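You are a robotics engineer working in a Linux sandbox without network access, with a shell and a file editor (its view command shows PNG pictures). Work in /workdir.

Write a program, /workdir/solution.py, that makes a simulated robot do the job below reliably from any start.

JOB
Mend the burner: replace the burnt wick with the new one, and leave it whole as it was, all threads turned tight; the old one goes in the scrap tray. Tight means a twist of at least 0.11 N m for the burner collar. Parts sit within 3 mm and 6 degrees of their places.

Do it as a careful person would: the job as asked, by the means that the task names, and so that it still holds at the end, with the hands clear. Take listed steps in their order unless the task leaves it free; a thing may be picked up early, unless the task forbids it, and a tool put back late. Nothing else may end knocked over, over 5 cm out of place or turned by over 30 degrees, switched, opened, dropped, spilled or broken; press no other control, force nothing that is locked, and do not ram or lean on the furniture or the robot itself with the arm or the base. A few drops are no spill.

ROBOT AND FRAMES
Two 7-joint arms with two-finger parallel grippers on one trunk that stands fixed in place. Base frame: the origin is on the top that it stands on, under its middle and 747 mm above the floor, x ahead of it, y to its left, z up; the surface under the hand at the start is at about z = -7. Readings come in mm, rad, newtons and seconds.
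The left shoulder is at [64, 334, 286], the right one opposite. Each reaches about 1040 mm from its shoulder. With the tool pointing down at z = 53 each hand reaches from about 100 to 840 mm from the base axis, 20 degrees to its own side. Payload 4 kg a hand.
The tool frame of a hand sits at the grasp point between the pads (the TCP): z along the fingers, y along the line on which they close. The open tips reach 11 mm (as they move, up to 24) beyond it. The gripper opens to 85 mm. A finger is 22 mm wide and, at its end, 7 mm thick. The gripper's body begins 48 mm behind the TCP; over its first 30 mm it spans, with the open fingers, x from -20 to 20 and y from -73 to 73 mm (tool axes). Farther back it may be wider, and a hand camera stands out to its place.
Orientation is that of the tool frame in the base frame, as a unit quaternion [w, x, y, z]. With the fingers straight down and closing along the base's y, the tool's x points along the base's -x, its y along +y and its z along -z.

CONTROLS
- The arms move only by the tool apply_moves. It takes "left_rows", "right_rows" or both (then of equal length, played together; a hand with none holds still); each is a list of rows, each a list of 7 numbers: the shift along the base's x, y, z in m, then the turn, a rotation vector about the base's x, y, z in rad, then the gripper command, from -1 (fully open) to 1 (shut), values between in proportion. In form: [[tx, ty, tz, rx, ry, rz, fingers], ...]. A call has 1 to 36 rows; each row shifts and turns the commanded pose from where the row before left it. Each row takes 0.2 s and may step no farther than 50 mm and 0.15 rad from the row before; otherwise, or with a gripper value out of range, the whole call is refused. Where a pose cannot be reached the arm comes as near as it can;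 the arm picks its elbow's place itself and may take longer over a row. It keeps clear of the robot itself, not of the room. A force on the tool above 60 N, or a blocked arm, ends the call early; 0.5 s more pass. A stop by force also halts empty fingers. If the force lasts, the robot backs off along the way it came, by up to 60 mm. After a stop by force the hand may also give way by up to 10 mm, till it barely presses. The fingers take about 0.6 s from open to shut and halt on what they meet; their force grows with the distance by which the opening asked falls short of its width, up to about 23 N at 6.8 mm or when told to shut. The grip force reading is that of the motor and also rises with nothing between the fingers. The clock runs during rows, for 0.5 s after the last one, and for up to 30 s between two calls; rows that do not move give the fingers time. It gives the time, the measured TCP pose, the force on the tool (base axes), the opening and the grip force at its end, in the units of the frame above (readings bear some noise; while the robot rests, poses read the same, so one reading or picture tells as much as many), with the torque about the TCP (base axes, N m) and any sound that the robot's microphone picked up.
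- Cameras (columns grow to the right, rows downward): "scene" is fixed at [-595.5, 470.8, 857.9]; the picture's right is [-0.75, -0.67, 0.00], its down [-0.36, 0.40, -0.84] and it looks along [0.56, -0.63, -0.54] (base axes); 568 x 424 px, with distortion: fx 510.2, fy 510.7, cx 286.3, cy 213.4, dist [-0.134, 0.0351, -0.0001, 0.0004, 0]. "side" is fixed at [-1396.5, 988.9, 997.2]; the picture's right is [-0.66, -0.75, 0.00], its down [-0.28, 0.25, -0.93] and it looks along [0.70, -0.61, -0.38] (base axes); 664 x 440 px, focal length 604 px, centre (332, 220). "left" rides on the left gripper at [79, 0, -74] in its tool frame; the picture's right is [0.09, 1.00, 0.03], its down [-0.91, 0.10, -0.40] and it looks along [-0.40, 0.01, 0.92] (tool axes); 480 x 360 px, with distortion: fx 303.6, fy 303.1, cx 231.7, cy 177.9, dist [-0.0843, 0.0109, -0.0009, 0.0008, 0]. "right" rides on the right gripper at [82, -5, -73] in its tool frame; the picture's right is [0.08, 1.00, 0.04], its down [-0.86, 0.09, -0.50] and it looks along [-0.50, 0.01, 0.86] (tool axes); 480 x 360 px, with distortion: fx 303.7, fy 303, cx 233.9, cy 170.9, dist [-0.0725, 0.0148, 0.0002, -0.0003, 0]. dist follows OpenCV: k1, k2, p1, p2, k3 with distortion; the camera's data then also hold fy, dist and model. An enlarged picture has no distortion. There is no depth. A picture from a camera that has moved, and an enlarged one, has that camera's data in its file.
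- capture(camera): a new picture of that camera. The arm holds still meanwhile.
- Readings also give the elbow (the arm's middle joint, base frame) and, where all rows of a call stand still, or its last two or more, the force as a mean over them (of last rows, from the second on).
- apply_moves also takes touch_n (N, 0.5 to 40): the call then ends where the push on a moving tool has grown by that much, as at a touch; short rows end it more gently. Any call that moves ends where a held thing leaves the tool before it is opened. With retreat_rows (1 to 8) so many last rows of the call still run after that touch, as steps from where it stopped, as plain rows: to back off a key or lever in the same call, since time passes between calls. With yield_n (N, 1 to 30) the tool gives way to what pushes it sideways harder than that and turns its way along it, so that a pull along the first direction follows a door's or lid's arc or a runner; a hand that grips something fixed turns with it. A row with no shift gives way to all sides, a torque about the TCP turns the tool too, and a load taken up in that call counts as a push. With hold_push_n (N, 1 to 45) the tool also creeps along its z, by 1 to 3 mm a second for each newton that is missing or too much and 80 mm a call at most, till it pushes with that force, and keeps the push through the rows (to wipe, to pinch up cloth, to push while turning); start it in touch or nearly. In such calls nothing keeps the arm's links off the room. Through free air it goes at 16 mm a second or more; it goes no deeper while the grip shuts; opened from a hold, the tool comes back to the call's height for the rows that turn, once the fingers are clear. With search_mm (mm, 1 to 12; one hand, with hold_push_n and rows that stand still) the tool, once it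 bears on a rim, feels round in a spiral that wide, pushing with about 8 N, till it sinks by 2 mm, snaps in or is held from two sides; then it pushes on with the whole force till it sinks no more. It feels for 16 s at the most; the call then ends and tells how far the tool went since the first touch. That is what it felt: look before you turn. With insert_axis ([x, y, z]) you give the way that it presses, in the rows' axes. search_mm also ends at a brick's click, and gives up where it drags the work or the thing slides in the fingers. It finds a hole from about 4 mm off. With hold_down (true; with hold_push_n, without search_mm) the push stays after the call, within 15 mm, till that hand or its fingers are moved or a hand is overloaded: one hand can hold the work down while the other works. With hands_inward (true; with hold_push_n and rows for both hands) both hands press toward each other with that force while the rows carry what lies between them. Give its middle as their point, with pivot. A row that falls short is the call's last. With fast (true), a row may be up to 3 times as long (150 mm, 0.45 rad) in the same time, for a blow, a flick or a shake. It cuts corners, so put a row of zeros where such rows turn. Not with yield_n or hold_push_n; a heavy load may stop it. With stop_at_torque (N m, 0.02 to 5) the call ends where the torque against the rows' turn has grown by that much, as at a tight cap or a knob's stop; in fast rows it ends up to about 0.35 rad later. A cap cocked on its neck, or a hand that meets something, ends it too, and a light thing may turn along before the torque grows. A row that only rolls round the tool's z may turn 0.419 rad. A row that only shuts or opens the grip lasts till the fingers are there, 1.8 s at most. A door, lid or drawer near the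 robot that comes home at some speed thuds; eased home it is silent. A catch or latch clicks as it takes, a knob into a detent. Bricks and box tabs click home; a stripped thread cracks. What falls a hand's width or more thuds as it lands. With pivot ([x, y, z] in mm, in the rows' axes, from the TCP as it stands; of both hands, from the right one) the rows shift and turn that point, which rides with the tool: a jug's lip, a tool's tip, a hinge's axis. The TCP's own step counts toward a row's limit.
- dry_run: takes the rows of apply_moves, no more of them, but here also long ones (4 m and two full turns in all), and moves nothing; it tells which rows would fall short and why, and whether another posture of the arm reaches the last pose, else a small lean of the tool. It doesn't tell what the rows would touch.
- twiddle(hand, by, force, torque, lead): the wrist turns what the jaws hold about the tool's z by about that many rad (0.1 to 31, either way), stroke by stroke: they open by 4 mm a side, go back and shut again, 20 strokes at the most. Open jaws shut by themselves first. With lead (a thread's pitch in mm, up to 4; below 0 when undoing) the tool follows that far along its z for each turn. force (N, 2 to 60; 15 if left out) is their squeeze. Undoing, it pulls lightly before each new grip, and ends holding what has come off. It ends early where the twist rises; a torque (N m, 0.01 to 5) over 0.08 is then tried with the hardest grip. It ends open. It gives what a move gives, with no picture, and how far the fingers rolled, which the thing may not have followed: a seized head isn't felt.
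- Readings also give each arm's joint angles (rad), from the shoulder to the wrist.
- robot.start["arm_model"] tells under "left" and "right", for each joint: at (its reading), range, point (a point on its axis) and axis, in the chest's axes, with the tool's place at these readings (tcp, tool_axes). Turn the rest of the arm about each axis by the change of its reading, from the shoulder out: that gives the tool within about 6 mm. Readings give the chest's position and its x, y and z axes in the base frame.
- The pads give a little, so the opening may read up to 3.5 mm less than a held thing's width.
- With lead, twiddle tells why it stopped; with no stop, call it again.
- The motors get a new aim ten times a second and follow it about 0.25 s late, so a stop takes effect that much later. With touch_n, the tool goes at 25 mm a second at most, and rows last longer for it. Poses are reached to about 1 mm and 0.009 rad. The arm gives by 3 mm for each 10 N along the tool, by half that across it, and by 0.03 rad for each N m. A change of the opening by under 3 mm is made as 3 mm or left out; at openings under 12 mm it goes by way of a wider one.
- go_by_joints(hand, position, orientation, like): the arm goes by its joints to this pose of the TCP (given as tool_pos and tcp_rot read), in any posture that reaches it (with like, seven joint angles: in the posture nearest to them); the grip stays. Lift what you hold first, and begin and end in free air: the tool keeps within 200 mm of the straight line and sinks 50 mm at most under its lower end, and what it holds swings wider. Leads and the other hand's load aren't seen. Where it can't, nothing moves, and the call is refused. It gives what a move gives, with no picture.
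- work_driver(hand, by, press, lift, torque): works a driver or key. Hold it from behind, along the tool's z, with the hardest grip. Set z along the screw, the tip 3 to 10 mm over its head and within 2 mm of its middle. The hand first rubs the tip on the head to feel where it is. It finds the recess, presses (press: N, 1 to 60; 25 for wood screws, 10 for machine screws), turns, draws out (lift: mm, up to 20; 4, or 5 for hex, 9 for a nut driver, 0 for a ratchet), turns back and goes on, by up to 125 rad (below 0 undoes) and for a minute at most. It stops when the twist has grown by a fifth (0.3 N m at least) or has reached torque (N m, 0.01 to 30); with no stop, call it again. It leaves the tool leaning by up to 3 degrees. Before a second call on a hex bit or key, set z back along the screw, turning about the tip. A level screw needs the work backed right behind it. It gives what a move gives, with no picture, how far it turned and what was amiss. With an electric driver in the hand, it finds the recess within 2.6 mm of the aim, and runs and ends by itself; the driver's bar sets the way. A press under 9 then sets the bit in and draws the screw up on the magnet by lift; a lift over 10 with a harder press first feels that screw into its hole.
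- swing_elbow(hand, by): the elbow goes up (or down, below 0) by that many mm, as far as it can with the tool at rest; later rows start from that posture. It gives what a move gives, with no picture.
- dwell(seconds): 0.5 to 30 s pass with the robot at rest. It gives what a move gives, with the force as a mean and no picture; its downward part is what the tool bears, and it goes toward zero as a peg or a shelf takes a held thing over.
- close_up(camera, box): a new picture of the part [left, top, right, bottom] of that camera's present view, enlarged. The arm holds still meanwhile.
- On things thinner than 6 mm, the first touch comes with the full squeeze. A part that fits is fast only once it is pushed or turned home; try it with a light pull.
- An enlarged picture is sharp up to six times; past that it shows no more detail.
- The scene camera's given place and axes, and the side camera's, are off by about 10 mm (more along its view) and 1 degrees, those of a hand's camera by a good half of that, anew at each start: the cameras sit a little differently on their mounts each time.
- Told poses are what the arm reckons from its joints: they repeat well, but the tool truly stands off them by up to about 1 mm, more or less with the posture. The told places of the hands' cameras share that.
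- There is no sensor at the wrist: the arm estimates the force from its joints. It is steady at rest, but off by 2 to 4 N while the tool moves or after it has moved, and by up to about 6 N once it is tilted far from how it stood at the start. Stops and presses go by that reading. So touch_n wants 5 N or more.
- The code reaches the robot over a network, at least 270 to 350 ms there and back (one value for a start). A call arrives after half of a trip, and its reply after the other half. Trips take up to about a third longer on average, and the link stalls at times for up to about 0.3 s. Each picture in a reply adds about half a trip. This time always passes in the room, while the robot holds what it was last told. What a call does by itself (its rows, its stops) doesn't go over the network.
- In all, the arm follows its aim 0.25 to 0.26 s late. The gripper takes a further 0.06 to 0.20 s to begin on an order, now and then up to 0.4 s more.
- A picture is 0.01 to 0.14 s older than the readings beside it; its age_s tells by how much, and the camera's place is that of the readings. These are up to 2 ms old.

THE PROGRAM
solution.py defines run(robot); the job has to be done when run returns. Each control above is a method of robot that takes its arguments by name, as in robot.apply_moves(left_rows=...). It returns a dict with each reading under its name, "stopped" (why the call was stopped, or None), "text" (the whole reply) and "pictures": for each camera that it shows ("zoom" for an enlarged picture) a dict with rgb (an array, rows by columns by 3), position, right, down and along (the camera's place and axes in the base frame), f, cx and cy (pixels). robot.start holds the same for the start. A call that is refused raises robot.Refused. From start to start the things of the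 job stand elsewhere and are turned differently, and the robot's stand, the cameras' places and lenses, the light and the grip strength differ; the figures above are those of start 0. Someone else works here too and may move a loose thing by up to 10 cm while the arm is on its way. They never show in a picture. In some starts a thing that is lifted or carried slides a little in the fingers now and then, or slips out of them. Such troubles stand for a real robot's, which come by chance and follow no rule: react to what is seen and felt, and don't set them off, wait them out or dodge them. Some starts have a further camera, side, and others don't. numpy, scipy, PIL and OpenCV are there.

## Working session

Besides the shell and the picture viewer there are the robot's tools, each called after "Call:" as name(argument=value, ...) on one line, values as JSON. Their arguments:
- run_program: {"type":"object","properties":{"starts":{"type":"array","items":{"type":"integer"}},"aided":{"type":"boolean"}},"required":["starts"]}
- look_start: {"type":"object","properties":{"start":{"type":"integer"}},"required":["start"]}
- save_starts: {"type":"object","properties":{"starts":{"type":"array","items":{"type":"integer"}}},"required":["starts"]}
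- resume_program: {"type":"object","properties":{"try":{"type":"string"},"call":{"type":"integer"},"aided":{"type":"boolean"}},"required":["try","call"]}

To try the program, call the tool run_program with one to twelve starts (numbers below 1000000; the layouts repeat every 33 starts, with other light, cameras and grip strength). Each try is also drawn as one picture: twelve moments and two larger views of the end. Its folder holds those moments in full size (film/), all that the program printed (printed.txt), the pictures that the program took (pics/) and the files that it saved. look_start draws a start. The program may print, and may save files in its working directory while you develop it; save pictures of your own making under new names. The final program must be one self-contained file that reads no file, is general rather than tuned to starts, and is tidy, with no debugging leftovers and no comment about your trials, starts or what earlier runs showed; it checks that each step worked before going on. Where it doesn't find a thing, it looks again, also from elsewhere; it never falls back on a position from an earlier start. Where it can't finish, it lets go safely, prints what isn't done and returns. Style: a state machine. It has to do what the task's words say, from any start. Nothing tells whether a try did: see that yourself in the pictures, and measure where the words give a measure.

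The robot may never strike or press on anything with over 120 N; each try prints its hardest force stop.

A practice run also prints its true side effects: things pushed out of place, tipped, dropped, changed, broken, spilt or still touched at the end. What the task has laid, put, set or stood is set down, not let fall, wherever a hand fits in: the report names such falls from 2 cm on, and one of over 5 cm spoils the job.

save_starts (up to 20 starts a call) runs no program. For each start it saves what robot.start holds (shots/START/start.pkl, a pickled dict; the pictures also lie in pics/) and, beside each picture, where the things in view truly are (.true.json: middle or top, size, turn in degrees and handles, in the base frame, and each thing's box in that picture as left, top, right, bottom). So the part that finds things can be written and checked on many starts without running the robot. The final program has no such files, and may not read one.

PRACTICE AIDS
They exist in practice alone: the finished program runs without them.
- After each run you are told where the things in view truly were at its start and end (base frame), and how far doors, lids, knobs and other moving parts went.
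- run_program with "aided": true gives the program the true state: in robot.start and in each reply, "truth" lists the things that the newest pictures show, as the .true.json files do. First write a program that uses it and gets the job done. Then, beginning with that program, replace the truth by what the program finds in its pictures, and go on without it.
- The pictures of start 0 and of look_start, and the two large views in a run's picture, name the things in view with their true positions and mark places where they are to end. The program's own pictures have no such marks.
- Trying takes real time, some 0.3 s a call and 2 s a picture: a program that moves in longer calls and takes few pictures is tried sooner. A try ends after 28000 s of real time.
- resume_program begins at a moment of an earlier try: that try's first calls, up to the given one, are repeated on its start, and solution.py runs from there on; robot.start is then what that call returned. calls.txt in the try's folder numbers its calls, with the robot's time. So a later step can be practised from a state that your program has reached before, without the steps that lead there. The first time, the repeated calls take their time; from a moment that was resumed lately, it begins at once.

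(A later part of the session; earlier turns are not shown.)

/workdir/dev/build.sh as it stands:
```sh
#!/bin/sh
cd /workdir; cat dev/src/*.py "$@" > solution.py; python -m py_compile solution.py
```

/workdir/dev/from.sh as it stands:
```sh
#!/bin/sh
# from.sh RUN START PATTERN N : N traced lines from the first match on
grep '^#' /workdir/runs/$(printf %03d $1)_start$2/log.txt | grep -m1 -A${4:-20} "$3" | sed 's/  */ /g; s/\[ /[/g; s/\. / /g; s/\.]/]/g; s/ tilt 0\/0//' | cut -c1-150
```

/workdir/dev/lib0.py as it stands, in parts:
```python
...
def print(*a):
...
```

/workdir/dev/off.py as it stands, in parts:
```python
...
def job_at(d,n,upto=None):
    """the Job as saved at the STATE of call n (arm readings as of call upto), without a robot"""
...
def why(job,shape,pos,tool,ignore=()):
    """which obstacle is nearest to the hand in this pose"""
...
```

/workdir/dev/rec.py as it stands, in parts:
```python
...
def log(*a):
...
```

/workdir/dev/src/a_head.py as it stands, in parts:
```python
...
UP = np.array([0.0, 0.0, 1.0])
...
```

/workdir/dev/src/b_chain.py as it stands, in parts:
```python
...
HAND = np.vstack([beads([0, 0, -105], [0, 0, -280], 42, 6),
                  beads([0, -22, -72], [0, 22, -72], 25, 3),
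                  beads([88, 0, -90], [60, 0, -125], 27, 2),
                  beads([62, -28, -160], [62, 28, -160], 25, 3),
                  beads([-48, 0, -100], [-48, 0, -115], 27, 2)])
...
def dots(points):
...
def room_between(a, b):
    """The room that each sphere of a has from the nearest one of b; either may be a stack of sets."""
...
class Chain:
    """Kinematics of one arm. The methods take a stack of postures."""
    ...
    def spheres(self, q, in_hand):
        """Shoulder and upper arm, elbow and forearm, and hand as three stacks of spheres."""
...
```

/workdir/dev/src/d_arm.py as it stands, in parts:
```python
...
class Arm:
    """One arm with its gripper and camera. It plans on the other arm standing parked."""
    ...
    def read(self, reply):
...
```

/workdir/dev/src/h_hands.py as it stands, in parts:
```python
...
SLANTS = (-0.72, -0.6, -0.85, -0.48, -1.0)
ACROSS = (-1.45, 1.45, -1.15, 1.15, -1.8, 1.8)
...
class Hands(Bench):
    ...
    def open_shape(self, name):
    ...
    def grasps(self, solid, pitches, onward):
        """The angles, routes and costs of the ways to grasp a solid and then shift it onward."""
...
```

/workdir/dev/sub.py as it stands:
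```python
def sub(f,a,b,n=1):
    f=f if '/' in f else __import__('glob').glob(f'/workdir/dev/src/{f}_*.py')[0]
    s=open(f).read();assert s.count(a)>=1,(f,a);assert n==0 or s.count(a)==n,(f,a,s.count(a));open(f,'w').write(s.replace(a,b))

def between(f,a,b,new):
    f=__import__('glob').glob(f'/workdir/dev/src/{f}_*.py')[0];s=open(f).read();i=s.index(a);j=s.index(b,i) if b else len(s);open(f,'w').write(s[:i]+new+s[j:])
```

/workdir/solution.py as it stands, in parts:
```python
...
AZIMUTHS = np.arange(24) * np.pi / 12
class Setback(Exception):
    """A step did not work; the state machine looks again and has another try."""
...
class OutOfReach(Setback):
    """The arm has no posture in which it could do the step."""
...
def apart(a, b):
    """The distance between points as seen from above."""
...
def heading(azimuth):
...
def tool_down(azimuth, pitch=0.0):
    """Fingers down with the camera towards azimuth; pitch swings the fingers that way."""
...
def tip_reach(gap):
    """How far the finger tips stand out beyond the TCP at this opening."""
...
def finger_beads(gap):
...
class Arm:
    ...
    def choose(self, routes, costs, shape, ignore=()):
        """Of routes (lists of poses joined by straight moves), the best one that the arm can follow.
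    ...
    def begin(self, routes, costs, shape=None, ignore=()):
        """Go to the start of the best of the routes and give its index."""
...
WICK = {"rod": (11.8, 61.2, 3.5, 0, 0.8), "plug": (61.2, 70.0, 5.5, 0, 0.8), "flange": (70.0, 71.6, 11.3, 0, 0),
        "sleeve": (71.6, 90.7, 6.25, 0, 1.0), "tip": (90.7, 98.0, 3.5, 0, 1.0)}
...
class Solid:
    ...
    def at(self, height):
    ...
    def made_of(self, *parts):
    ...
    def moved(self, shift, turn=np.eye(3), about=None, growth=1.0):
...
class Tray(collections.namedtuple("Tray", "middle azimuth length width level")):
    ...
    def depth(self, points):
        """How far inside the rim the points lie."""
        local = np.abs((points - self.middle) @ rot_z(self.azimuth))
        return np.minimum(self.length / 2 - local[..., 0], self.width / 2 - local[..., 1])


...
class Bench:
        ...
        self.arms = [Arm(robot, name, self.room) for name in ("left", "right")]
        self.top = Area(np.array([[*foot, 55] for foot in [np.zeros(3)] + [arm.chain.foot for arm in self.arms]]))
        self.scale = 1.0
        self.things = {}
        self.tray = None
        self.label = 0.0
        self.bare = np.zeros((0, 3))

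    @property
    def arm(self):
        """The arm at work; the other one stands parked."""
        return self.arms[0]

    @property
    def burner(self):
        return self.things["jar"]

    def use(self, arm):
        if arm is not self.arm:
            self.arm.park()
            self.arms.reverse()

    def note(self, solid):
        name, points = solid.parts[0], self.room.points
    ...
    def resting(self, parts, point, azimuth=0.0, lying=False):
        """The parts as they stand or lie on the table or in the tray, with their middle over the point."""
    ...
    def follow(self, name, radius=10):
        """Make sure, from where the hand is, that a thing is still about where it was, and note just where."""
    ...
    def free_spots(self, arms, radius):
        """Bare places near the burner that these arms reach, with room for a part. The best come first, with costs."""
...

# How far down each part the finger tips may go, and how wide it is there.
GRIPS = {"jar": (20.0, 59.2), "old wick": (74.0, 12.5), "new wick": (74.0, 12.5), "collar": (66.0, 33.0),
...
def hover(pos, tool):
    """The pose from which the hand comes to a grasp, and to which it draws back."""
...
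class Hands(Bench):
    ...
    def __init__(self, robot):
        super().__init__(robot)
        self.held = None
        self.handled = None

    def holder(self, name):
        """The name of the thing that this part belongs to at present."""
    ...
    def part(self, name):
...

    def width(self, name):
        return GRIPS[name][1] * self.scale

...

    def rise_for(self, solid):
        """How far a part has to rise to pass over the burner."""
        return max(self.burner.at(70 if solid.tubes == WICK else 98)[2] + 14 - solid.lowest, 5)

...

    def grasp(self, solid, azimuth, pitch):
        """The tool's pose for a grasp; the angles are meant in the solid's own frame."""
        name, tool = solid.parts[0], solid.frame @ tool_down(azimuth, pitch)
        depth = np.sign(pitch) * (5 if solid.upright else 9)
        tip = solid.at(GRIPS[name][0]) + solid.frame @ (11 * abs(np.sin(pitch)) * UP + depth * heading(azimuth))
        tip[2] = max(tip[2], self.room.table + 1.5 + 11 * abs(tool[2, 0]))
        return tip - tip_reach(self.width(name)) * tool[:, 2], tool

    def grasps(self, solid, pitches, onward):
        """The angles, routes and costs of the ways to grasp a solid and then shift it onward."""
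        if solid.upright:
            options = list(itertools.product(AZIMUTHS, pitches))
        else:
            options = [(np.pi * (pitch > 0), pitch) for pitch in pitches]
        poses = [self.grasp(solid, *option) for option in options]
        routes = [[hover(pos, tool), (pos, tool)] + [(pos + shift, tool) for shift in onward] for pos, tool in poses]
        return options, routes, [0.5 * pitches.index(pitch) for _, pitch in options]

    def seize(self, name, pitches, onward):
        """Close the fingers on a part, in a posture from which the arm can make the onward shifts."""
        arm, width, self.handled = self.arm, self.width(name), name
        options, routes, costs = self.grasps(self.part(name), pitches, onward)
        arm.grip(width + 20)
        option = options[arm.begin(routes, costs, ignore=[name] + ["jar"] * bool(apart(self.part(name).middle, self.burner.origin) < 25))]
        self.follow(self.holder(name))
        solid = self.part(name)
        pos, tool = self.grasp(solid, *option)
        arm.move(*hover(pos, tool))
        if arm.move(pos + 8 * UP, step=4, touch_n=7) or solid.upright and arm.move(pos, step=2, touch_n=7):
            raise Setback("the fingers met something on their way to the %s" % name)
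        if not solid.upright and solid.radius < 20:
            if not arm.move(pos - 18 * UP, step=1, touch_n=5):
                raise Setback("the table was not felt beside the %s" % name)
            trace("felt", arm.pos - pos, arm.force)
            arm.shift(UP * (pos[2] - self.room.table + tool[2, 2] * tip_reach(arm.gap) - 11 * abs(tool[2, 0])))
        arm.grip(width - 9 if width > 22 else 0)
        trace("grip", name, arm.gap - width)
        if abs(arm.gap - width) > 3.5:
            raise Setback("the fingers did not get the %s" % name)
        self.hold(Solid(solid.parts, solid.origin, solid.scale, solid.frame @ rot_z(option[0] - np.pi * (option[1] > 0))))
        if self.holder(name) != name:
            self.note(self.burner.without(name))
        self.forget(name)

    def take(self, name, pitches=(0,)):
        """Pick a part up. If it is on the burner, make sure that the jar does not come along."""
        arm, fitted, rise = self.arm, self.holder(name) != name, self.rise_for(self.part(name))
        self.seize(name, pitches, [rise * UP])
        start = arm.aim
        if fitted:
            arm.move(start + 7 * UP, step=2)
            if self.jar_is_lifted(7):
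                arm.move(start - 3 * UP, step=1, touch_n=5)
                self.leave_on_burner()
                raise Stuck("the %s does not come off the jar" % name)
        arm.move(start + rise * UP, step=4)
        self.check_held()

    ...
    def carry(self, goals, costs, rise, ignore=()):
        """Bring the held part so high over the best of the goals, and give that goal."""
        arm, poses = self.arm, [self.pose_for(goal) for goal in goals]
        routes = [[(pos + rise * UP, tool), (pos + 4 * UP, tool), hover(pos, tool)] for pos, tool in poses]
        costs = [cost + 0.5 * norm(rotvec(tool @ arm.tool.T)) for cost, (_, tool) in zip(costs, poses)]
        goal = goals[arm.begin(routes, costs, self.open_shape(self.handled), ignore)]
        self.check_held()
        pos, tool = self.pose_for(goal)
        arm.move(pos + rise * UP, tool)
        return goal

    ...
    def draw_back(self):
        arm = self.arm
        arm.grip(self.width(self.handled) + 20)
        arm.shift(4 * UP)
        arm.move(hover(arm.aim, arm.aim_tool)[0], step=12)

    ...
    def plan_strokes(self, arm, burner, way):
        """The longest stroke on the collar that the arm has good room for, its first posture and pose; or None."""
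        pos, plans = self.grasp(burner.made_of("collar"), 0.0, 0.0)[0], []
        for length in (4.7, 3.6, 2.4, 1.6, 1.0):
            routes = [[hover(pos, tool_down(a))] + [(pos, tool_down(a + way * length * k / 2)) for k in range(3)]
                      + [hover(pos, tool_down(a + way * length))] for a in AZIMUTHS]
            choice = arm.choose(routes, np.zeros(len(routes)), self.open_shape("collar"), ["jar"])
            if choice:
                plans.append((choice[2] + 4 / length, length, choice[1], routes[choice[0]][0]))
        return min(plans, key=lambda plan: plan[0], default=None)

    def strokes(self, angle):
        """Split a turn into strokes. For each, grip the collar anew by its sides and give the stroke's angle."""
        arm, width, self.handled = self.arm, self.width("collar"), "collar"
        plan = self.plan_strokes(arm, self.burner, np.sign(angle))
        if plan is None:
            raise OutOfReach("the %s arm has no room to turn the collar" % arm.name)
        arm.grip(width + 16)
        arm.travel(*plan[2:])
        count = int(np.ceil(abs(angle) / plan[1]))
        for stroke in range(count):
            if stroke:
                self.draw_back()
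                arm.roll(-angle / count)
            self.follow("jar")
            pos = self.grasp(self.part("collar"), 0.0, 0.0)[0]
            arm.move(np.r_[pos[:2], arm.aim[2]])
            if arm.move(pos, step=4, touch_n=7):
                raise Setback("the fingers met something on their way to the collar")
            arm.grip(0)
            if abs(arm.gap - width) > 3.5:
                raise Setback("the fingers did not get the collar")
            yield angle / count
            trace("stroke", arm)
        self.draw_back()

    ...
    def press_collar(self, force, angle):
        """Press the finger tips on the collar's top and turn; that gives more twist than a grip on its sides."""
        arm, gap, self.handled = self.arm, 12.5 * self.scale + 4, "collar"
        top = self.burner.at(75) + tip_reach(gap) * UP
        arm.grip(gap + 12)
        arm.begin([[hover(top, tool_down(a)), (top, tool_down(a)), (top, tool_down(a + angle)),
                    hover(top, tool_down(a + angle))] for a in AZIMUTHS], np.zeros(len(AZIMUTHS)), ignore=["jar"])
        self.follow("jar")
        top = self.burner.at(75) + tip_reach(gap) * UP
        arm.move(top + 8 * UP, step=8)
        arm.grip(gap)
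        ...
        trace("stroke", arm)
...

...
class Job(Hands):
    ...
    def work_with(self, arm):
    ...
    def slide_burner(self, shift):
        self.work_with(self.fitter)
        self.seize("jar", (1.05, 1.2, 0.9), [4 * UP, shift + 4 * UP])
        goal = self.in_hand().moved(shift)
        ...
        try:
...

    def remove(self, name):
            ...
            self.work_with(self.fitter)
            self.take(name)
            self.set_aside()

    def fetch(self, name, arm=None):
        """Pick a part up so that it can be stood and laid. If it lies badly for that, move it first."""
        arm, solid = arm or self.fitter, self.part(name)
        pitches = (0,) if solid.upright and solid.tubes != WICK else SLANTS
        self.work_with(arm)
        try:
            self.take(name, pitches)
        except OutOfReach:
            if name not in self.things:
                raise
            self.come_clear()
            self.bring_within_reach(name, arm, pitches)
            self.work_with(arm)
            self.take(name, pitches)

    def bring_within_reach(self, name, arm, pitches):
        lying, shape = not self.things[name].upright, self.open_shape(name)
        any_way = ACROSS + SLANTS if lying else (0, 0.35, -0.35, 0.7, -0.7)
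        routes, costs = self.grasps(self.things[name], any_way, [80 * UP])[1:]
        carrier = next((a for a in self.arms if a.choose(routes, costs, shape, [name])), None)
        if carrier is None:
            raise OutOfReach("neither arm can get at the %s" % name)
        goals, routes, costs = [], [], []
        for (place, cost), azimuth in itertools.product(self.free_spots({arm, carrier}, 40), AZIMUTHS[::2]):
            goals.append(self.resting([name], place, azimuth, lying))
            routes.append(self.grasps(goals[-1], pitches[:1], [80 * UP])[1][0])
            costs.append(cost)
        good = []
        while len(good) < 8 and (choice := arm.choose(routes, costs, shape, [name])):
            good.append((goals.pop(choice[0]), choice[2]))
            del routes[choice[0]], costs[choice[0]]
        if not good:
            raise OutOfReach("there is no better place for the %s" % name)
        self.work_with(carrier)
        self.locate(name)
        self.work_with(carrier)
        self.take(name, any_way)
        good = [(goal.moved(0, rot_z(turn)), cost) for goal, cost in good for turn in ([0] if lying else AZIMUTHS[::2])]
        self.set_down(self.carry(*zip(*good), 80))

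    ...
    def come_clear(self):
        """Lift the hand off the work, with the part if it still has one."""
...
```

Call:
run_program(starts=[20,2,19,25], aided=true)

```text
start 20: the program ran to its end; ended at 941 s after 447 calls; force stops 0; side effects: none; picture: runs/032_start20/film.png
truly, at the start (base frame, mm): burner jar middle [281.0, -193.0, 29.0], turned -67.0 degrees; new wick middle [194.0, -63.0, 2.0], turned -76.0 degrees; wind guard middle [281.0, -193.0, 69.0], turned -67.0 degrees; snuffer cap middle [281.0, -193.0, 92.0], turned -67.0 degrees; burner collar middle [281.0, -193.0, 62.0], turned -67.0 degrees; scrap tray top [276.0, 76.0, -2.0], turned -104.0 degrees; leaflet middle [488.0, -113.0, 121.0], turned -74.0 degrees; scrap tray middle [276.0, 76.0, 7.0], turned -104.0 degrees
truly, at the end (base frame, mm): burner jar middle [281.0, -193.0, 29.0], turned -66.0 degrees; new wick middle [281.0, -193.0, 49.0], turned -38.0 degrees; wind guard middle [281.0, -194.0, 69.0], turned -52.0 degrees; snuffer cap middle [281.0, -193.0, 92.0], turned -83.0 degrees; burner collar middle [281.0, -193.0, 62.0], turned 111.0 degrees; burnt wick middle [276.0, 76.0, 7.0], turned -19.0 degrees; scrap tray top [276.0, 76.0, -2.0], turned -104.0 degrees
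The burner is mended and the burnt wick lies in the scrap tray.

start 2: the program ran to its end; ended at 882 s after 436 calls; force stops 0; side effects: none; picture: runs/032_start2/film.png
truly, at the start (base frame, mm): burner jar middle [563.0, -587.0, 27.0], turned -58.0 degrees; new wick middle [455.0, -500.0, 2.0], turned -172.0 degrees; wind guard middle [563.0, -587.0, 66.0], turned -58.0 degrees; snuffer cap middle [563.0, -587.0, 87.0], turned -58.0 degrees; burner collar middle [563.0, -587.0, 59.0], turned -58.0 degrees; burnt wick middle [563.0, -587.0, 47.0], turned -58.0 degrees; scrap tray top [411.0, -346.0, -2.0], turned -46.0 degrees; thumb nut middle [357.0, -23.0, 19.0], turned -34.0 degrees; rubber pad middle [416.0, -105.0, 10.0], turned -28.0 degrees; wick stand middle [617.0, -710.0, 14.0], turned -106.0 degrees; wooden block middle [416.0, -105.0, 0.0], turned -28.0 degrees; mould carton middle [518.0, 96.0, 28.0], turned -56.0 degrees; thumb nut middle [315.0, 5.0, 19.0], turned -34.0 degrees; guide pin middle [280.0, 29.0, 19.0], turned -34.0 degrees; pin block middle [302.0, 14.0, 2.0], turned -34.0 degrees; scrap tray middle [411.0, -346.0, 7.0], turned -46.0 degrees
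truly, at the end (base frame, mm): burner jar middle [563.0, -587.0, 27.0], turned -59.0 degrees; new wick middle [563.0, -587.0, 47.0], turned 87.0 degrees; wind guard middle [563.0, -587.0, 66.0], turned -42.0 degrees; snuffer cap middle [563.0, -588.0, 87.0], turned -44.0 degrees; burner collar middle [563.0, -587.0, 59.0], turned 70.0 degrees; burnt wick middle [412.0, -347.0, 7.0], turned 42.0 degrees; scrap tray top [411.0, -346.0, -2.0], turned -46.0 degrees
The burner is mended and the burnt wick lies in the scrap tray.

start 19: the program ran to its end; ended at 627 s after 321 calls; force stops 0; side effects: none; picture: runs/032_start19/film.png
truly, at the start (base frame, mm): burner jar middle [259.0, -170.0, 25.0], turned -100.0 degrees; new wick middle [94.0, -237.0, -1.0], turned -60.0 degrees; wind guard middle [259.0, -170.0, 64.0], turned -100.0 degrees; snuffer cap middle [259.0, -170.0, 86.0], turned -100.0 degrees; scrap tray top [217.0, 0.0, -6.0], turned -178.0 degrees; leaflet middle [520.0, -71.0, 113.0], turned -78.0 degrees; scrap tray middle [217.0, 0.0, 3.0], turned -178.0 degrees
truly, at the end (base frame, mm): burner jar middle [260.0, -171.0, 25.0], turned -93.0 degrees; new wick middle [94.0, -237.0, -1.0], turned -60.0 degrees; wind guard middle [320.0, -91.0, 12.0], turned -100.0 degrees; snuffer cap middle [171.0, -122.0, 13.0], turned -115.0 degrees; burner collar middle [360.0, -182.0, -2.0], turned -4.0 degrees; burnt wick middle [217.0, -1.0, 3.0], turned 79.0 degrees; scrap tray top [217.0, 0.0, -6.0], turned -178.0 degrees
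Not done: put new wick in, and all that follows (neither arm can get at the new wick).

start 25: the program ran to its end; ended at 975 s after 452 calls; force stops 0; side effects: none; picture: runs/032_start25/film.png
truly, at the start (base frame, mm): burner jar middle [257.0, -24.0, 25.0], turned -48.0 degrees; new wick middle [262.0, -184.0, -1.0], turned -34.0 degrees; wind guard middle [257.0, -24.0, 64.0], turned -48.0 degrees; snuffer cap middle [257.0, -24.0, 86.0], turned -48.0 degrees; burner collar middle [257.0, -24.0, 57.0], turned -48.0 degrees; burnt wick middle [257.0, -24.0, 44.0], turned -48.0 degrees; scrap tray top [227.0, 110.0, -6.0], turned -87.0 degrees; leaflet middle [493.0, 24.0, 128.0], turned -98.0 degrees; wick stand middle [269.0, -345.0, 11.0], turned 147.0 degrees; mould carton middle [552.0, 344.0, 24.0], turned -117.0 degrees; rubber pad middle [320.0, 326.0, 5.0], turned -82.0 degrees; wooden block middle [320.0, 326.0, -4.0], turned -82.0 degrees; scrap tray middle [227.0, 110.0, 3.0], turned -87.0 degrees; thumb nut middle [357.0, 432.0, 13.0], turned -64.0 degrees; thumb nut middle [338.0, 472.0, 13.0], turned -64.0 degrees; pin block middle [332.0, 484.0, -2.0], turned -64.0 degrees
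truly, at the end (base frame, mm): burner jar middle [256.0, -25.0, 25.0], turned -49.0 degrees; new wick middle [256.0, -25.0, 44.0], turned 101.0 degrees; wind guard middle [256.0, -26.0, 64.0], turned -30.0 degrees; snuffer cap middle [256.0, -25.0, 86.0], turned -54.0 degrees; burner collar middle [256.0, -25.0, 57.0], turned 84.0 degrees; burnt wick middle [227.0, 107.0, 3.0], turned 173.0 degrees; scrap tray top [227.0, 110.0, -6.0], turned -86.0 degrees
The burner is mended and the burnt wick lies in the scrap tray.
```

```bash
cd /workdir; mkdir -p bak && cp -r dev/src bak/src032; dev/from.sh 32 25 'STATE run_collar' 75 | grep -v ' see jar'; grep -h 'SETBACK\| fit ' runs/032_start{20,2,25}/log.txt | cut -c1-100; ls runs/032_start25/film
```

```text
#316 STATE run_collar_down left t 687.1 cpu 107
#324 stroke [260.6 -21.9 74.9] F [0.6 -1.1 0.3] Tz -0.08 gap 31.6 | jar [260.0, -22.0, 25.0] -33.0 col [52.0, 66.0] 0 rel -167.0
#334 stroke [261.9 -22.9 75.6] F [1.9 -1 0.6] Tz -0.05 gap 32.4 | jar [261.0, -23.0, 25.0] -36.0 col [51.0, 65.0] 0 rel -34.0
#344 stroke [262.4 -22.7 74.9] F [1.2 -1.1 1.3] Tz -0.11 gap 31.6 | jar [262.0, -23.0, 25.0] -80.0 col [50.0, 64.0] 0 rel 151.0
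#349 on collar 0.88 [0.4 0.1 -0.4] 0.1 err [1.3 -0.4 -1 ] d64
#349 STATE tighten_collar left t 773.4 cpu 112
#351 label 0.77 189 err -1.0
#357 top 1.3 [0 -0.7 2.4]
#358 stroke [263.8 -26.3 87.9] F [0.4 0.5 22.2] Tz -0.02 gap 16.8 | jar [269.0, -27.0, 25.0] -110.0 col [49.0, 64.0] 0 rel 133.0
#364 label 0.81 158 err -2.0
#364 STATE turn_burner_back left t 808.9 cpu 114
#366 label 1.00 159 err -1.0
#376 stroke [257.3 -24.8 77.1] F [0.1 -2.3 -0.7] Tz -0.01 gap 32.0 | jar [256.0, -25.0, 25.0] -49.0 col [50.0, 64.0] 0 rel 133.0
#380 STATE put_guard_on left t 839.1 cpu 118
#383 see guard 1 [338 36 11] 0.92 err [0.8 -0.4 -0.6] d71
#387 grip guard 0.5
#389 held guard 0.82 [0.4 -0 -0.1] -0.0 err [1.1 0.2 -0.2] d72
#391 held guard 0.78 [-0.6 0.2 0.2] 0.0 err [0.9 -0.6 0.2] d73
#396 fit guard [0 0 0] [-0.3 -0.1 -0 ] [-0.2 -1 2.4]
#401 on guard 0.89 [0.2 0 -0.2] 0.2 err [1.2 0.1 -0.3] d76
#401 STATE put_cap_on left t 885.4 cpu 123
#405 see cap 1 [197 -104 13] 0.86 err [1.4 -0.7 -0.4] d77
#409 grip cap 0.4
#411 held cap 0.80 [-0.2 0.1 0.7] 0.2 err [1.6 0 -1.3] d78
#413 held cap 0.79 [0.1 -0.6 -0.1] -0.3 err [0.8 -0.2 -0.9] d79
#418 fit cap [0 0 0] [0.2 0.2 -0.4] [-1.1 -1.5 3.8]
#423 on cap 0.89 [-0.3 0.5 1 ] 0.6 err [0.6 -0.4 0.6] tilt 0/1 d82
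#423 STATE put_burner_back left t 928.9 cpu 126
#423 STATE check_work left t 928.9 cpu 126
#438 see old wick 1 [228 107 2] 0.68 err [1.4 -0.3 -0.5] tilt 82/82 d83
#448 on guard 0.93 [0.2 -0.1 -0.2] 0.4 err [1.2 0.2 -0.3] d85
#450 on cap 0.87 [-0.3 0.3 1.1] 0.6 err [0.7 -0.4 0.6] tilt 0/1 d86
#450 STATE clear_hands left t 967.0 cpu 138
#247  fit new wick [0. 0. 0.] [-0.3 -0.4 -0.1] [-2.2  0.9  2.8]
#270  fit collar [0. 0. 0.] [-0.2  0.6  4.1] [0.9 0.  0.4]
#362  fit guard [0. 0. 0.] [ 0.1 -0.7  0.9] [ 0.4 -0.3  1.5]
#384  fit cap [0. 0. 0.] [-0.2 -0.2  0.2] [1.2 0.6 1.3]
#271  fit new wick [0. 0. 0.] [ 0.7 -0.7  0.1] [ 0.9 -0.8 -2. ]
#294  fit collar [0. 0. 0.] [-0.3  0.   3.2] [-0.3  3.3 -0.2]
#380  fit guard [0. 0. 0.] [ 0.5 -0.3  0.7] [ 1.2  3.  -1.3]
#401  fit cap [0. 0. 0.] [-0.2 -0.4  1.7] [1.7 1.9 1.9]
#289  fit new wick [0. 0. 0.] [ 0.2 -0.1 -0.2] [ 0.2 -1.1  0.7]
#311  fit collar [0. 0. 0.] [0.4 0.3 3.8] [ 0.5 -0.8  1.2]
#396  fit guard [0. 0. 0.] [-0.3 -0.1 -0. ] [-0.2 -1.   2.4]
#418  fit cap [0. 0. 0.] [ 0.2  0.2 -0.4] [-1.1 -1.5  3.8]
00_0s.png
01_38s.png
02_70s.png
03_111s.png
04_148s.png
05_234s.png
06_297s.png
07_418s.png
08_517s.png
09_720s.png
10_841s.png
11_975s.png
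```

View /workdir/runs/032_start25/film.png

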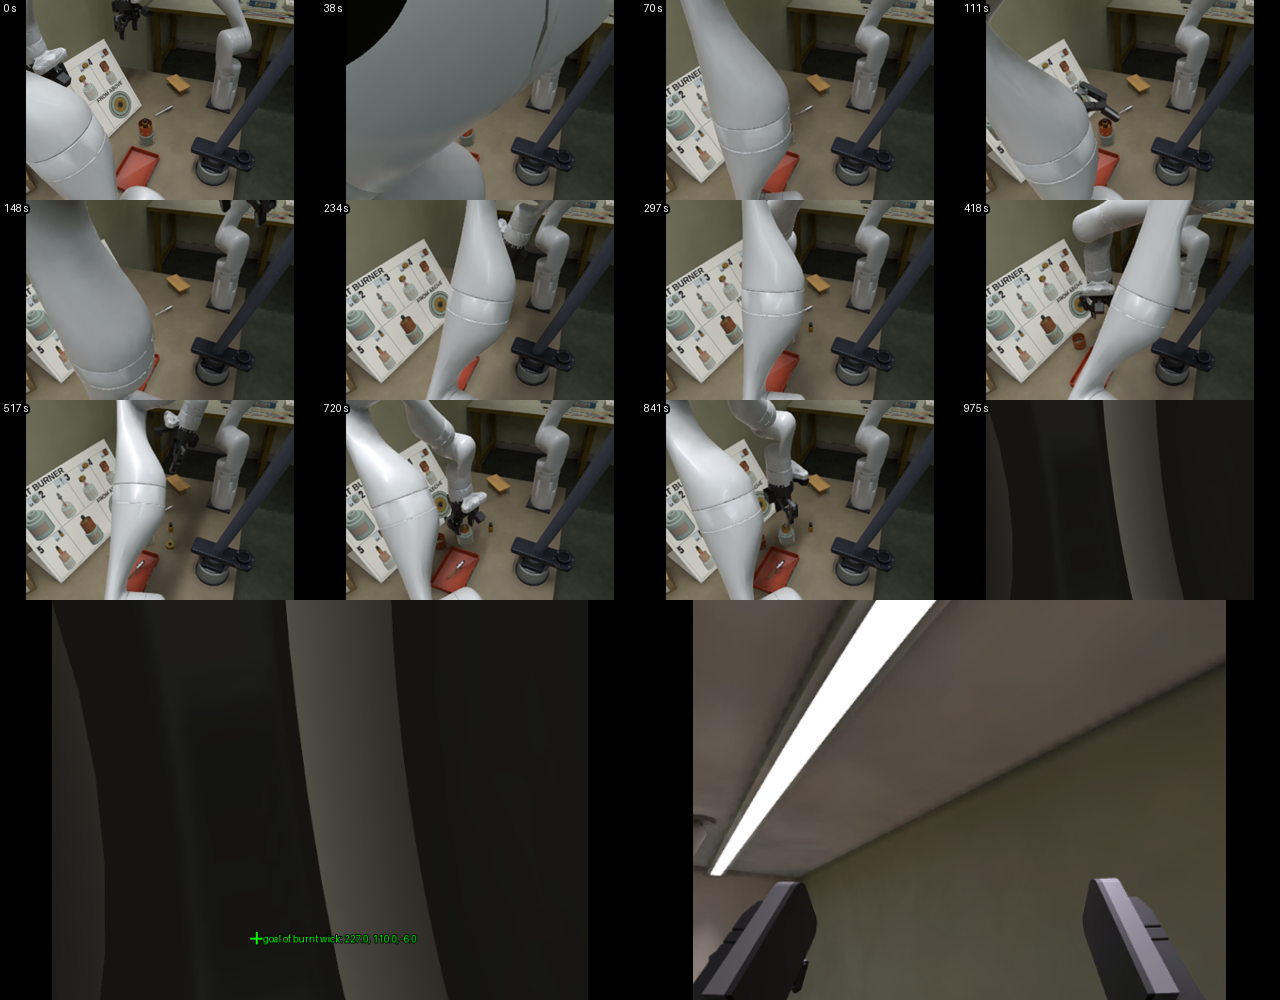

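```bash
cd /workdir && cat > /tmp/o.py <<'E'
exec(open('/workdir/dev/off.py').read())
out=[]
for s in range(33):
    S=pickle.load(open(f'shots/{s}/start.pkl','rb'));p=np.array(S['pictures']['scene']['position'])
    d=[room_between(dots(p[None]),np.hstack(Chain(S,h).spheres(Arm.PARKED[None],HAND))[0])[0] for h in('left','right')]
    if min(d)<330: out.append(f'{s}:{p.round().astype(int).tolist()} {min(d):.0f}')
print(*out,sep='; ')
d='runs/032_start19';n=[int(l.split()[0][1:]) for l in open(d+'/log.txt') if 'STATE put_new' in l][0]
job=job_at(d,n);name='new wick';shape=job.open_shape(name);print(job.things[name].axis)
o,routes,c=job.grasps(job.things[name],ACROSS+SLANTS,[80*UP])
for a,r in zip(o,routes): print(a[1],why(job,shape,*r[0],[name]),'|',why(job,shape,*r[1],[name]))
E
python /tmp/o.py
```

```text
3:[-227, 446, 715] 149; 7:[-292, 353, 1198] 304; 8:[-166, 341, 884] 140; 9:[-310, 587, 862] 310; 10:[-331, 245, 686] 305; 12:[-192, -544, 817] 181; 13:[-120, 323, 697] 92; 16:[-123, 354, 874] 96; 18:[-126, 222, 947] 146; 23:[282, -686, 722] 303; 25:[-57, 451, 703] -15; 27:[-311, 385, 700] 234; 28:[-276, 538, 1068] 295; 30:[-116, -363, 835] 83
[-0.86 -0.49  0.13]
-1.45 right column -25 bead[0, 47, -72, 19] | right column -23 bead[0, 47, -72, 19]
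1.45 right column -39 bead[62, -28, -160, 25] | right column -43 bead[62, -28, -160, 25]
-1.15 right column -57 bead[0, 47, -72, 19] | right column -46 bead[0, 47, -72, 19]
1.15 right column -57 bead[0, -47, -72, 19] | right column -46 bead[0, -47, -72, 19]
-1.8 right column 5 bead[-48, 0, -100, 27] | right column -4 bead[-48, 0, -100, 27]
1.8 right column -16 bead[88, 0, -90, 27] | right column -19 bead[88, 0, -90, 27]
-0.72 right column -39 bead[0, 34, -33, 19] | right column -54 bead[0, 47, -72, 19]
-0.6 wall -48 bead[0, 0, -280, 42] | right column -47 bead[0, 47, -72, 19]
-0.85 right column -40 bead[0, 34, -33, 19] | right column -57 bead[0, 47, -72, 19]
-0.48 wall -72 bead[0, 0, -280, 42] | right column -45 bead[0, 34, -33, 19]
-1.0 right column -52 bead[0, 47, -72, 19] | right column -54 bead[0, 47, -72, 19]
```

```bash
cd /workdir && cat > /tmp/e.py <<'E'
import sys;sys.path.insert(0,'/workdir/dev')
from sub import *
between('h','# How far down each part','NUDGES','''# How far down a part the finger tips may go, how wide it is there, and the tool's pitches against its axis, best first.
Grip = collections.namedtuple("Grip", "height width pitches")
SLEEVE = Grip(74.0, 12.5, (-0.72, -0.6, -0.85, -0.48, -1.0))
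GRIPS = {"jar": Grip(20.0, 59.2, (1.05, 1.2, 0.9)), "old wick": SLEEVE, "new wick": SLEEVE,
         "collar": Grip(66.0, 33.0, (0,)), "guard": Grip(76.0, 50.0, (0,)), "cap": Grip(106.0, 13.3, (0,))}
ACROSS = (-1.45, 1.45, -1.15, 1.15, -1.8, 1.8, -2.1, 2.1)
''')
sub('h','''        self.handled = None
''','''        self.handled, self.grip = None, None
''')
between('h','    def width(self, name):','    def rise_for','''    @property
    def width(self):
        return self.grip.width * self.scale

    def open_shape(self, grip):
        return np.vstack([HAND, finger_beads(grip.width * self.scale + 20)])

''')
between('h','    def grasp(self, solid','        self.follow(self.holder(name))','''    def grasp(self, solid, grip, azimuth=0.0, pitch=0.0):
        """The tool's pose for a grasp; the angles are meant in the solid's own frame."""
        tool, depth = solid.frame @ tool_down(azimuth, pitch), np.sign(pitch) * (5 if solid.upright else 9)
        tip = solid.at(grip.height) + solid.frame @ (11 * abs(np.sin(pitch)) * UP + depth * heading(azimuth))
        tip[2] = max(tip[2], self.room.table + 1.5 + 11 * abs(tool[2, 0]))
        return tip - tip_reach(grip.width * self.scale) * tool[:, 2], tool

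    def grasps(self, solid, grip, onward):
        """The angles, routes and costs of the ways to grasp a solid and then shift it onward."""
        if solid.upright:
            options = list(itertools.product(AZIMUTHS, grip.pitches))
        else:
            options = [(np.pi * (pitch > 0), pitch) for pitch in grip.pitches]
        poses = [self.grasp(solid, grip, *option) for option in options]
        routes = [[hover(pos, tool), (pos, tool)] + [(pos + shift, tool) for shift in onward] for pos, tool in poses]
        return options, routes, [0.5 * grip.pitches.index(pitch) for _, pitch in options]

    def seize(self, name, grip, onward):
        """Close the fingers on a part, in a posture from which the arm can make the onward shifts."""
        self.handled, self.grip = name, grip
        arm, width, over_jar = self.arm, self.width, apart(self.part(name).middle, self.burner.origin) < 25
        options, routes, costs = self.grasps(self.part(name), grip, onward)
        arm.grip(width + 20)
        option = options[arm.begin(routes, costs, ignore=[name, "jar"] if over_jar else [name])]
''')
sub('h','self.grasp(solid, *option)','self.grasp(solid, grip, *option)')
sub('h','def take(self, name, pitches=(0,)):','def take(self, name, grip):')
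sub('h','self.seize(name, pitches, [rise','self.seize(name, grip, [rise')
sub('h','self.open_shape(self.handled)','self.open_shape(self.grip)')
sub('h','self.width(self.handled)','self.width')
sub('h','self.grasp(burner.made_of("collar"), 0.0, 0.0)','self.grasp(burner, GRIPS["collar"])')
sub('h','self.open_shape("collar")','self.open_shape(GRIPS["collar"])')
sub('h','''        arm, width, self.handled = self.arm, self.width("collar"), "collar"
''','''        arm, self.handled, self.grip = self.arm, "collar", GRIPS["collar"]
''')
sub('h','arm.grip(width + 16)','arm.grip(self.width + 20)')
sub('h','self.grasp(self.part("collar"), 0.0, 0.0)','self.grasp(self.burner, self.grip)')
sub('h','''            if abs(arm.gap - width) > 3.5:
                raise Setback("the fingers did not get the collar")''','''            if abs(arm.gap - self.width) > 3.5:
                raise Setback("the fingers did not get the collar")''')
sub('h','''        arm, gap, self.handled = self.arm, 12.5 * self.scale + 4, "collar"
''','''        arm, gap, self.handled, self.grip = self.arm, 12.5 * self.scale + 4, "collar", GRIPS["collar"]
''')
sub('i','self.seize("jar", (1.05, 1.2, 0.9),','self.seize("jar", GRIPS["jar"],')
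sub('i','self.take(name)\n','self.take(name, GRIPS[name])\n')
sub('i','self.width(self.handled)','self.width')
between('i','    def fetch(self','        good = []','''    def fetch(self, name, arm=None):
        """Pick a part up so that it can be stood and laid. If it lies badly for that, move it first."""
        arm, grip = arm or self.fitter, GRIPS[name]
        if not self.part(name).upright:
            grip = grip._replace(pitches=SLEEVE.pitches)
        self.work_with(arm)
        try:
            self.take(name, grip)
        except OutOfReach:
            if name not in self.things:
                raise
            self.come_clear()
            self.bring_within_reach(name, arm, grip)
            self.work_with(arm)
            self.take(name, grip)

    def any_grip(self, name):
        """An arm and a grip with which the part can at least be moved."""
        solid = self.things[name]
        grips = [GRIPS[name]._replace(pitches=(0, 0.35, -0.35, 0.7, -0.7) if solid.upright else ACROSS + SLEEVE.pitches)]
        if solid.tubes == WICK:
            grips += [Grip(32.0, 7.0, ACROSS), Grip(12.0, 7.0, ACROSS)]
        plans = [(arm.choose(*self.grasps(solid, grip, [80 * UP])[1:], self.open_shape(grip), [name]), arm, grip)
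                 for arm in self.arms for grip in grips]
        plans = [(plan[2] + grips.index(grip) + 3 * (arm is not self.arm), arm, grip) for plan, arm, grip in plans if plan]
        if not plans:
            raise OutOfReach("neither arm can get at the %s" % name)
        return min(plans, key=lambda plan: plan[0])[1:]

    def bring_within_reach(self, name, arm, grip):
        lying, shape = not self.things[name].upright, self.open_shape(grip)
        carrier, first_grip = self.any_grip(name)
        goals, routes, costs = [], [], []
        for (place, cost), azimuth in itertools.product(self.free_spots({arm, carrier}, 40), AZIMUTHS[::2]):
            goals.append(self.resting([name], place, azimuth, lying))
            routes.append(self.grasps(goals[-1], grip, [80 * UP])[1][0])
            costs.append(cost)
''')
sub('i','self.take(name, any_way)','self.take(name, first_grip)')
E
python /tmp/e.py && dev/build.sh dev/rec.py dev/trace.py && python -m pyflakes solution.py 2>&1 | head; grep -n 'width(' solution.py
```

```text
python3.13: No module named pyflakes
1277:    def width(self):
```

Call:
run_program(starts=[0,11,19,9,12,17,5,21], aided=true)

```text
start 0: the program ran to its end; ended at 1022 s after 493 calls; force stops 0; side effects: none; picture: runs/033_start0/film.png
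truly, at the start (base frame, mm): burner jar middle [45.0, -189.0, 28.0], turned -104.0 degrees; new wick middle [-9.0, -544.0, 2.0], turned 118.0 degrees; wind guard middle [45.0, -189.0, 69.0], turned -104.0 degrees; snuffer cap middle [45.0, -189.0, 91.0], turned -104.0 degrees; scrap tray top [193.0, -90.0, -3.0], turned -104.0 degrees; leaflet middle [435.0, -317.0, 131.0], turned -77.0 degrees; mould carton middle [626.0, 137.0, 31.0], turned -100.0 degrees; thumb nut middle [449.0, 185.0, 17.0], turned -41.0 degrees; rubber pad middle [329.0, 167.0, 9.0], turned -44.0 degrees; thumb nut middle [413.0, 216.0, 17.0], turned -41.0 degrees; wooden block middle [329.0, 167.0, -1.0], turned -44.0 degrees
truly, at the end (base frame, mm): burner jar middle [41.0, -190.0, 28.0], turned -101.0 degrees; new wick middle [-9.0, -544.0, 2.0], turned 118.0 degrees; wind guard middle [-39.0, -138.0, 15.0], turned -29.0 degrees; snuffer cap middle [141.0, -218.0, 16.0], turned -119.0 degrees; burner collar middle [-64.0, -225.0, 1.0], turned -38.0 degrees; burnt wick middle [189.0, -87.0, 6.0], turned -81.0 degrees; scrap tray top [191.0, -88.0, -3.0], turned -105.0 degrees
Not done: put new wick in, and all that follows (neither arm can get at the new wick).

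start 11: the program ran to its end; ended at 1015 s after 550 calls; force stops 0; side effects: lamp wick burnt is still touched; picture: runs/033_start11/film.png
truly, at the start (base frame, mm): burner jar middle [214.0, -378.0, 29.0], turned 5.0 degrees; new wick middle [345.0, -276.0, 5.0], turned -125.0 degrees; wind guard middle [214.0, -378.0, 65.0], turned 5.0 degrees; snuffer cap middle [214.0, -378.0, 85.0], turned 5.0 degrees; burner collar middle [214.0, -378.0, 58.0], turned 5.0 degrees; scrap tray top [262.0, -136.0, 1.0], turned -67.0 degrees; wick stand middle [251.0, -572.0, 16.0], turned -129.0 degrees; leaflet middle [513.0, -178.0, 125.0], turned -79.0 degrees; rubber pad middle [325.0, 105.0, 12.0], turned -78.0 degrees; mould carton middle [544.0, 201.0, 30.0], turned -83.0 degrees; wooden block middle [325.0, 105.0, 3.0], turned -78.0 degrees; thumb nut middle [357.0, 190.0, 20.0], turned -50.0 degrees; scrap tray middle [262.0, -136.0, 9.0], turned -67.0 degrees; thumb nut middle [328.0, 226.0, 20.0], turned -50.0 degrees
truly, at the end (base frame, mm): burner jar middle [224.0, -348.0, 29.0], turned 28.0 degrees; new wick middle [345.0, -276.0, 5.0], turned -125.0 degrees; wind guard middle [137.0, -186.0, 17.0], turned 7.0 degrees; snuffer cap middle [183.0, -238.0, 18.0], turned 51.0 degrees; burner collar middle [128.0, -104.0, 4.0], turned -28.0 degrees; burnt wick middle [216.0, -298.0, 290.0], turned -31.0 degrees; scrap tray top [262.0, -136.0, 1.0], turned -67.0 degrees; scrap tray middle [262.0, -136.0, 9.0], turned -67.0 degrees; leaflet middle [513.0, -178.0, 125.0], turned -79.0 degrees; wick stand middle [251.0, -572.0, 16.0], turned -129.0 degrees
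Not done: scrap old wick, and all that follows (there is no free spot for the old wick).

start 19: the program ran to its end; ended at 979 s after 467 calls; force stops 0; side effects: none; picture: runs/033_start19/film.png
truly, at the start (base frame, mm): burner jar middle [259.0, -170.0, 25.0], turned -100.0 degrees; new wick middle [94.0, -237.0, -1.0], turned -60.0 degrees; wind guard middle [259.0, -170.0, 64.0], turned -100.0 degrees; snuffer cap middle [259.0, -170.0, 86.0], turned -100.0 degrees; scrap tray top [217.0, 0.0, -6.0], turned -178.0 degrees; leaflet middle [520.0, -71.0, 113.0], turned -78.0 degrees; scrap tray middle [217.0, 0.0, 3.0], turned -178.0 degrees
truly, at the end (base frame, mm): burner jar middle [259.0, -171.0, 25.0], turned -101.0 degrees; new wick middle [259.0, -171.0, 44.0], turned 80.0 degrees; wind guard middle [260.0, -171.0, 64.0], turned -85.0 degrees; snuffer cap middle [260.0, -171.0, 86.0], turned -115.0 degrees; burner collar middle [259.0, -171.0, 57.0], turned 50.0 degrees; burnt wick middle [217.0, -2.0, 3.0], turned 85.0 degrees; scrap tray top [217.0, 0.0, -6.0], turned -178.0 degrees
The burner is mended and the burnt wick lies in the scrap tray.

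start 9: the program ran to its end; ended at 922 s after 438 calls; force stops 0; side effects: none; picture: runs/033_start9/film.png
truly, at the start (base frame, mm): burner jar middle [259.0, -298.0, 29.0], turned -63.0 degrees; new wick middle [144.0, -392.0, 5.0], turned 122.0 degrees; wind guard middle [259.0, -298.0, 67.0], turned -63.0 degrees; snuffer cap middle [259.0, -298.0, 88.0], turned -63.0 degrees; burner collar middle [259.0, -298.0, 60.0], turned -63.0 degrees; scrap tray top [266.0, -14.0, 0.0], turned -96.0 degrees; leaflet middle [500.0, -148.0, 133.0], turned -96.0 degrees; wick stand middle [286.0, -485.0, 16.0], turned -55.0 degrees; mould carton middle [607.0, 215.0, 29.0], turned -92.0 degrees; rubber pad middle [370.0, 178.0, 11.0], turned -86.0 degrees; scrap tray middle [266.0, -14.0, 9.0], turned -96.0 degrees; thumb nut middle [360.0, 247.0, 20.0], turned -86.0 degrees; thumb nut middle [357.0, 297.0, 20.0], turned -86.0 degrees
truly, at the end (base frame, mm): burner jar middle [259.0, -298.0, 29.0], turned -61.0 degrees; new wick middle [259.0, -298.0, 48.0], turned 19.0 degrees; wind guard middle [259.0, -298.0, 67.0], turned -48.0 degrees; snuffer cap middle [259.0, -298.0, 88.0], turned -63.0 degrees; burner collar middle [259.0, -298.0, 60.0], turned -10.0 degrees; burnt wick middle [265.0, -15.0, 9.0], turned -4.0 degrees; scrap tray top [266.0, -14.0, 0.0], turned -96.0 degrees
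The burner is mended and the burnt wick lies in the scrap tray.

start 12: the program ran to its end; ended at 1281 s after 637 calls; force stops 0; side effects: none; picture: runs/033_start12/film.png
truly, at the start (base frame, mm): burner jar middle [141.0, 41.0, 29.0], turned -129.0 degrees; new wick middle [38.0, -216.0, 3.0], turned -173.0 degrees; wind guard middle [141.0, 41.0, 68.0], turned -129.0 degrees; snuffer cap middle [141.0, 41.0, 90.0], turned -129.0 degrees; burnt wick middle [141.0, 41.0, 48.0], turned -129.0 degrees; scrap tray top [170.0, -104.0, -2.0], turned 4.0 degrees; leaflet middle [371.0, 77.0, 122.0], turned -87.0 degrees; wick stand middle [218.0, -253.0, 15.0], turned 105.0 degrees; rubber pad middle [342.0, 392.0, 9.0], turned -87.0 degrees; mould carton middle [575.0, 475.0, 57.0], turned -48.0 degrees; thumb nut middle [336.0, 493.0, 18.0], turned -122.0 degrees; scrap tray middle [170.0, -104.0, 6.0], turned 4.0 degrees
truly, at the end (base frame, mm): burner jar middle [141.0, 42.0, 29.0], turned -130.0 degrees; new wick middle [141.0, 42.0, 48.0], turned -151.0 degrees; wind guard middle [141.0, 42.0, 68.0], turned -143.0 degrees; snuffer cap middle [141.0, 42.0, 90.0], turned -131.0 degrees; burner collar middle [141.0, 42.0, 61.0], turned 12.0 degrees; burnt wick middle [173.0, -103.0, 7.0], turned -26.0 degrees; scrap tray top [169.0, -102.0, -2.0], turned 4.0 degrees
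The burner is mended and the burnt wick lies in the scrap tray.

start 17: the program ran to its end; ended at 1583 s after 820 calls; force stops 0; side effects: none; picture: runs/033_start17/film.png
truly, at the start (base frame, mm): burner jar middle [99.0, -36.0, 32.0], turned -73.0 degrees; new wick middle [327.0, -301.0, 5.0], turned 7.0 degrees; wind guard middle [99.0, -36.0, 74.0], turned -73.0 degrees; snuffer cap middle [99.0, -36.0, 97.0], turned -73.0 degrees; burner collar middle [99.0, -36.0, 66.0], turned -73.0 degrees; burnt wick middle [99.0, -36.0, 53.0], turned -73.0 degrees; scrap tray top [238.0, -50.0, 0.0], turned 96.0 degrees; leaflet middle [493.0, -113.0, 134.0], turned -73.0 degrees; wick stand middle [177.0, -248.0, 18.0], turned -131.0 degrees; scrap tray middle [238.0, -50.0, 8.0], turned 96.0 degrees
truly, at the end (base frame, mm): burner jar middle [88.0, -65.0, 32.0], turned -71.0 degrees; new wick middle [88.0, -65.0, 53.0], turned -155.0 degrees; wind guard middle [87.0, -65.0, 74.0], turned -53.0 degrees; snuffer cap middle [88.0, -65.0, 97.0], turned -90.0 degrees; burner collar middle [88.0, -65.0, 66.0], turned 53.0 degrees; burnt wick middle [236.0, -52.0, 9.0], turned 12.0 degrees; scrap tray top [238.0, -50.0, 0.0], turned 96.0 degrees
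The burner is mended and the burnt wick lies in the scrap tray.

start 5: the program ran to its end; ended at 1176 s after 568 calls; force stops 0; side effects: none; picture: runs/033_start5/film.png
truly, at the start (base frame, mm): burner jar middle [547.0, -640.0, 34.0], turned -38.0 degrees; new wick middle [458.0, -585.0, 7.0], turned 93.0 degrees; wind guard middle [547.0, -640.0, 75.0], turned -38.0 degrees; snuffer cap middle [547.0, -640.0, 98.0], turned -38.0 degrees; burner collar middle [547.0, -640.0, 67.0], turned -38.0 degrees; burnt wick middle [547.0, -640.0, 55.0], turned -38.0 degrees; scrap tray top [444.0, -367.0, 3.0], turned -44.0 degrees; scrap tray middle [444.0, -367.0, 12.0], turned -44.0 degrees; rubber pad middle [395.0, -136.0, 14.0], turned -48.0 degrees; thumb nut middle [316.0, -41.0, 22.0], turned -19.0 degrees; wooden block middle [395.0, -136.0, 4.0], turned -48.0 degrees; mould carton middle [621.0, 42.0, 43.0], turned -49.0 degrees; thumb nut middle [271.0, -25.0, 22.0], turned -19.0 degrees; leaflet middle [723.0, -524.0, 125.0], turned -45.0 degrees; guide pin middle [233.0, -11.0, 22.0], turned -19.0 degrees; pin block middle [257.0, -20.0, 6.0], turned -19.0 degrees
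truly, at the end (base frame, mm): burner jar middle [547.0, -641.0, 34.0], turned -40.0 degrees; new wick middle [547.0, -642.0, 55.0], turned 79.0 degrees; wind guard middle [547.0, -642.0, 75.0], turned -54.0 degrees; snuffer cap middle [546.0, -642.0, 98.0], turned -47.0 degrees; burner collar middle [547.0, -641.0, 67.0], turned -10.0 degrees; burnt wick middle [445.0, -368.0, 12.0], turned 26.0 degrees; scrap tray top [444.0, -367.0, 3.0], turned -44.0 degrees
The burner is mended and the burnt wick lies in the scrap tray.

start 21: the program ran to its end; ended at 948 s after 456 calls; force stops 0; side effects: none; picture: runs/033_start21/film.png
truly, at the start (base frame, mm): burner jar middle [177.0, 200.0, 31.0], turned 56.0 degrees; new wick middle [171.0, 69.0, 8.0], turned -170.0 degrees; wind guard middle [177.0, 200.0, 68.0], turned 56.0 degrees; snuffer cap middle [177.0, 200.0, 88.0], turned 56.0 degrees; scrap tray top [107.0, -126.0, 4.0], turned 115.0 degrees
truly, at the end (base frame, mm): burner jar middle [177.0, 201.0, 31.0], turned 54.0 degrees; new wick middle [177.0, 201.0, 50.0], turned -175.0 degrees; wind guard middle [176.0, 201.0, 68.0], turned 40.0 degrees; snuffer cap middle [176.0, 201.0, 88.0], turned 70.0 degrees; burner collar middle [177.0, 201.0, 61.0], turned 74.0 degrees; scrap tray top [111.0, -127.0, 4.0], turned 114.0 degrees
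The burner is mended and the burnt wick lies in the scrap tray.
```

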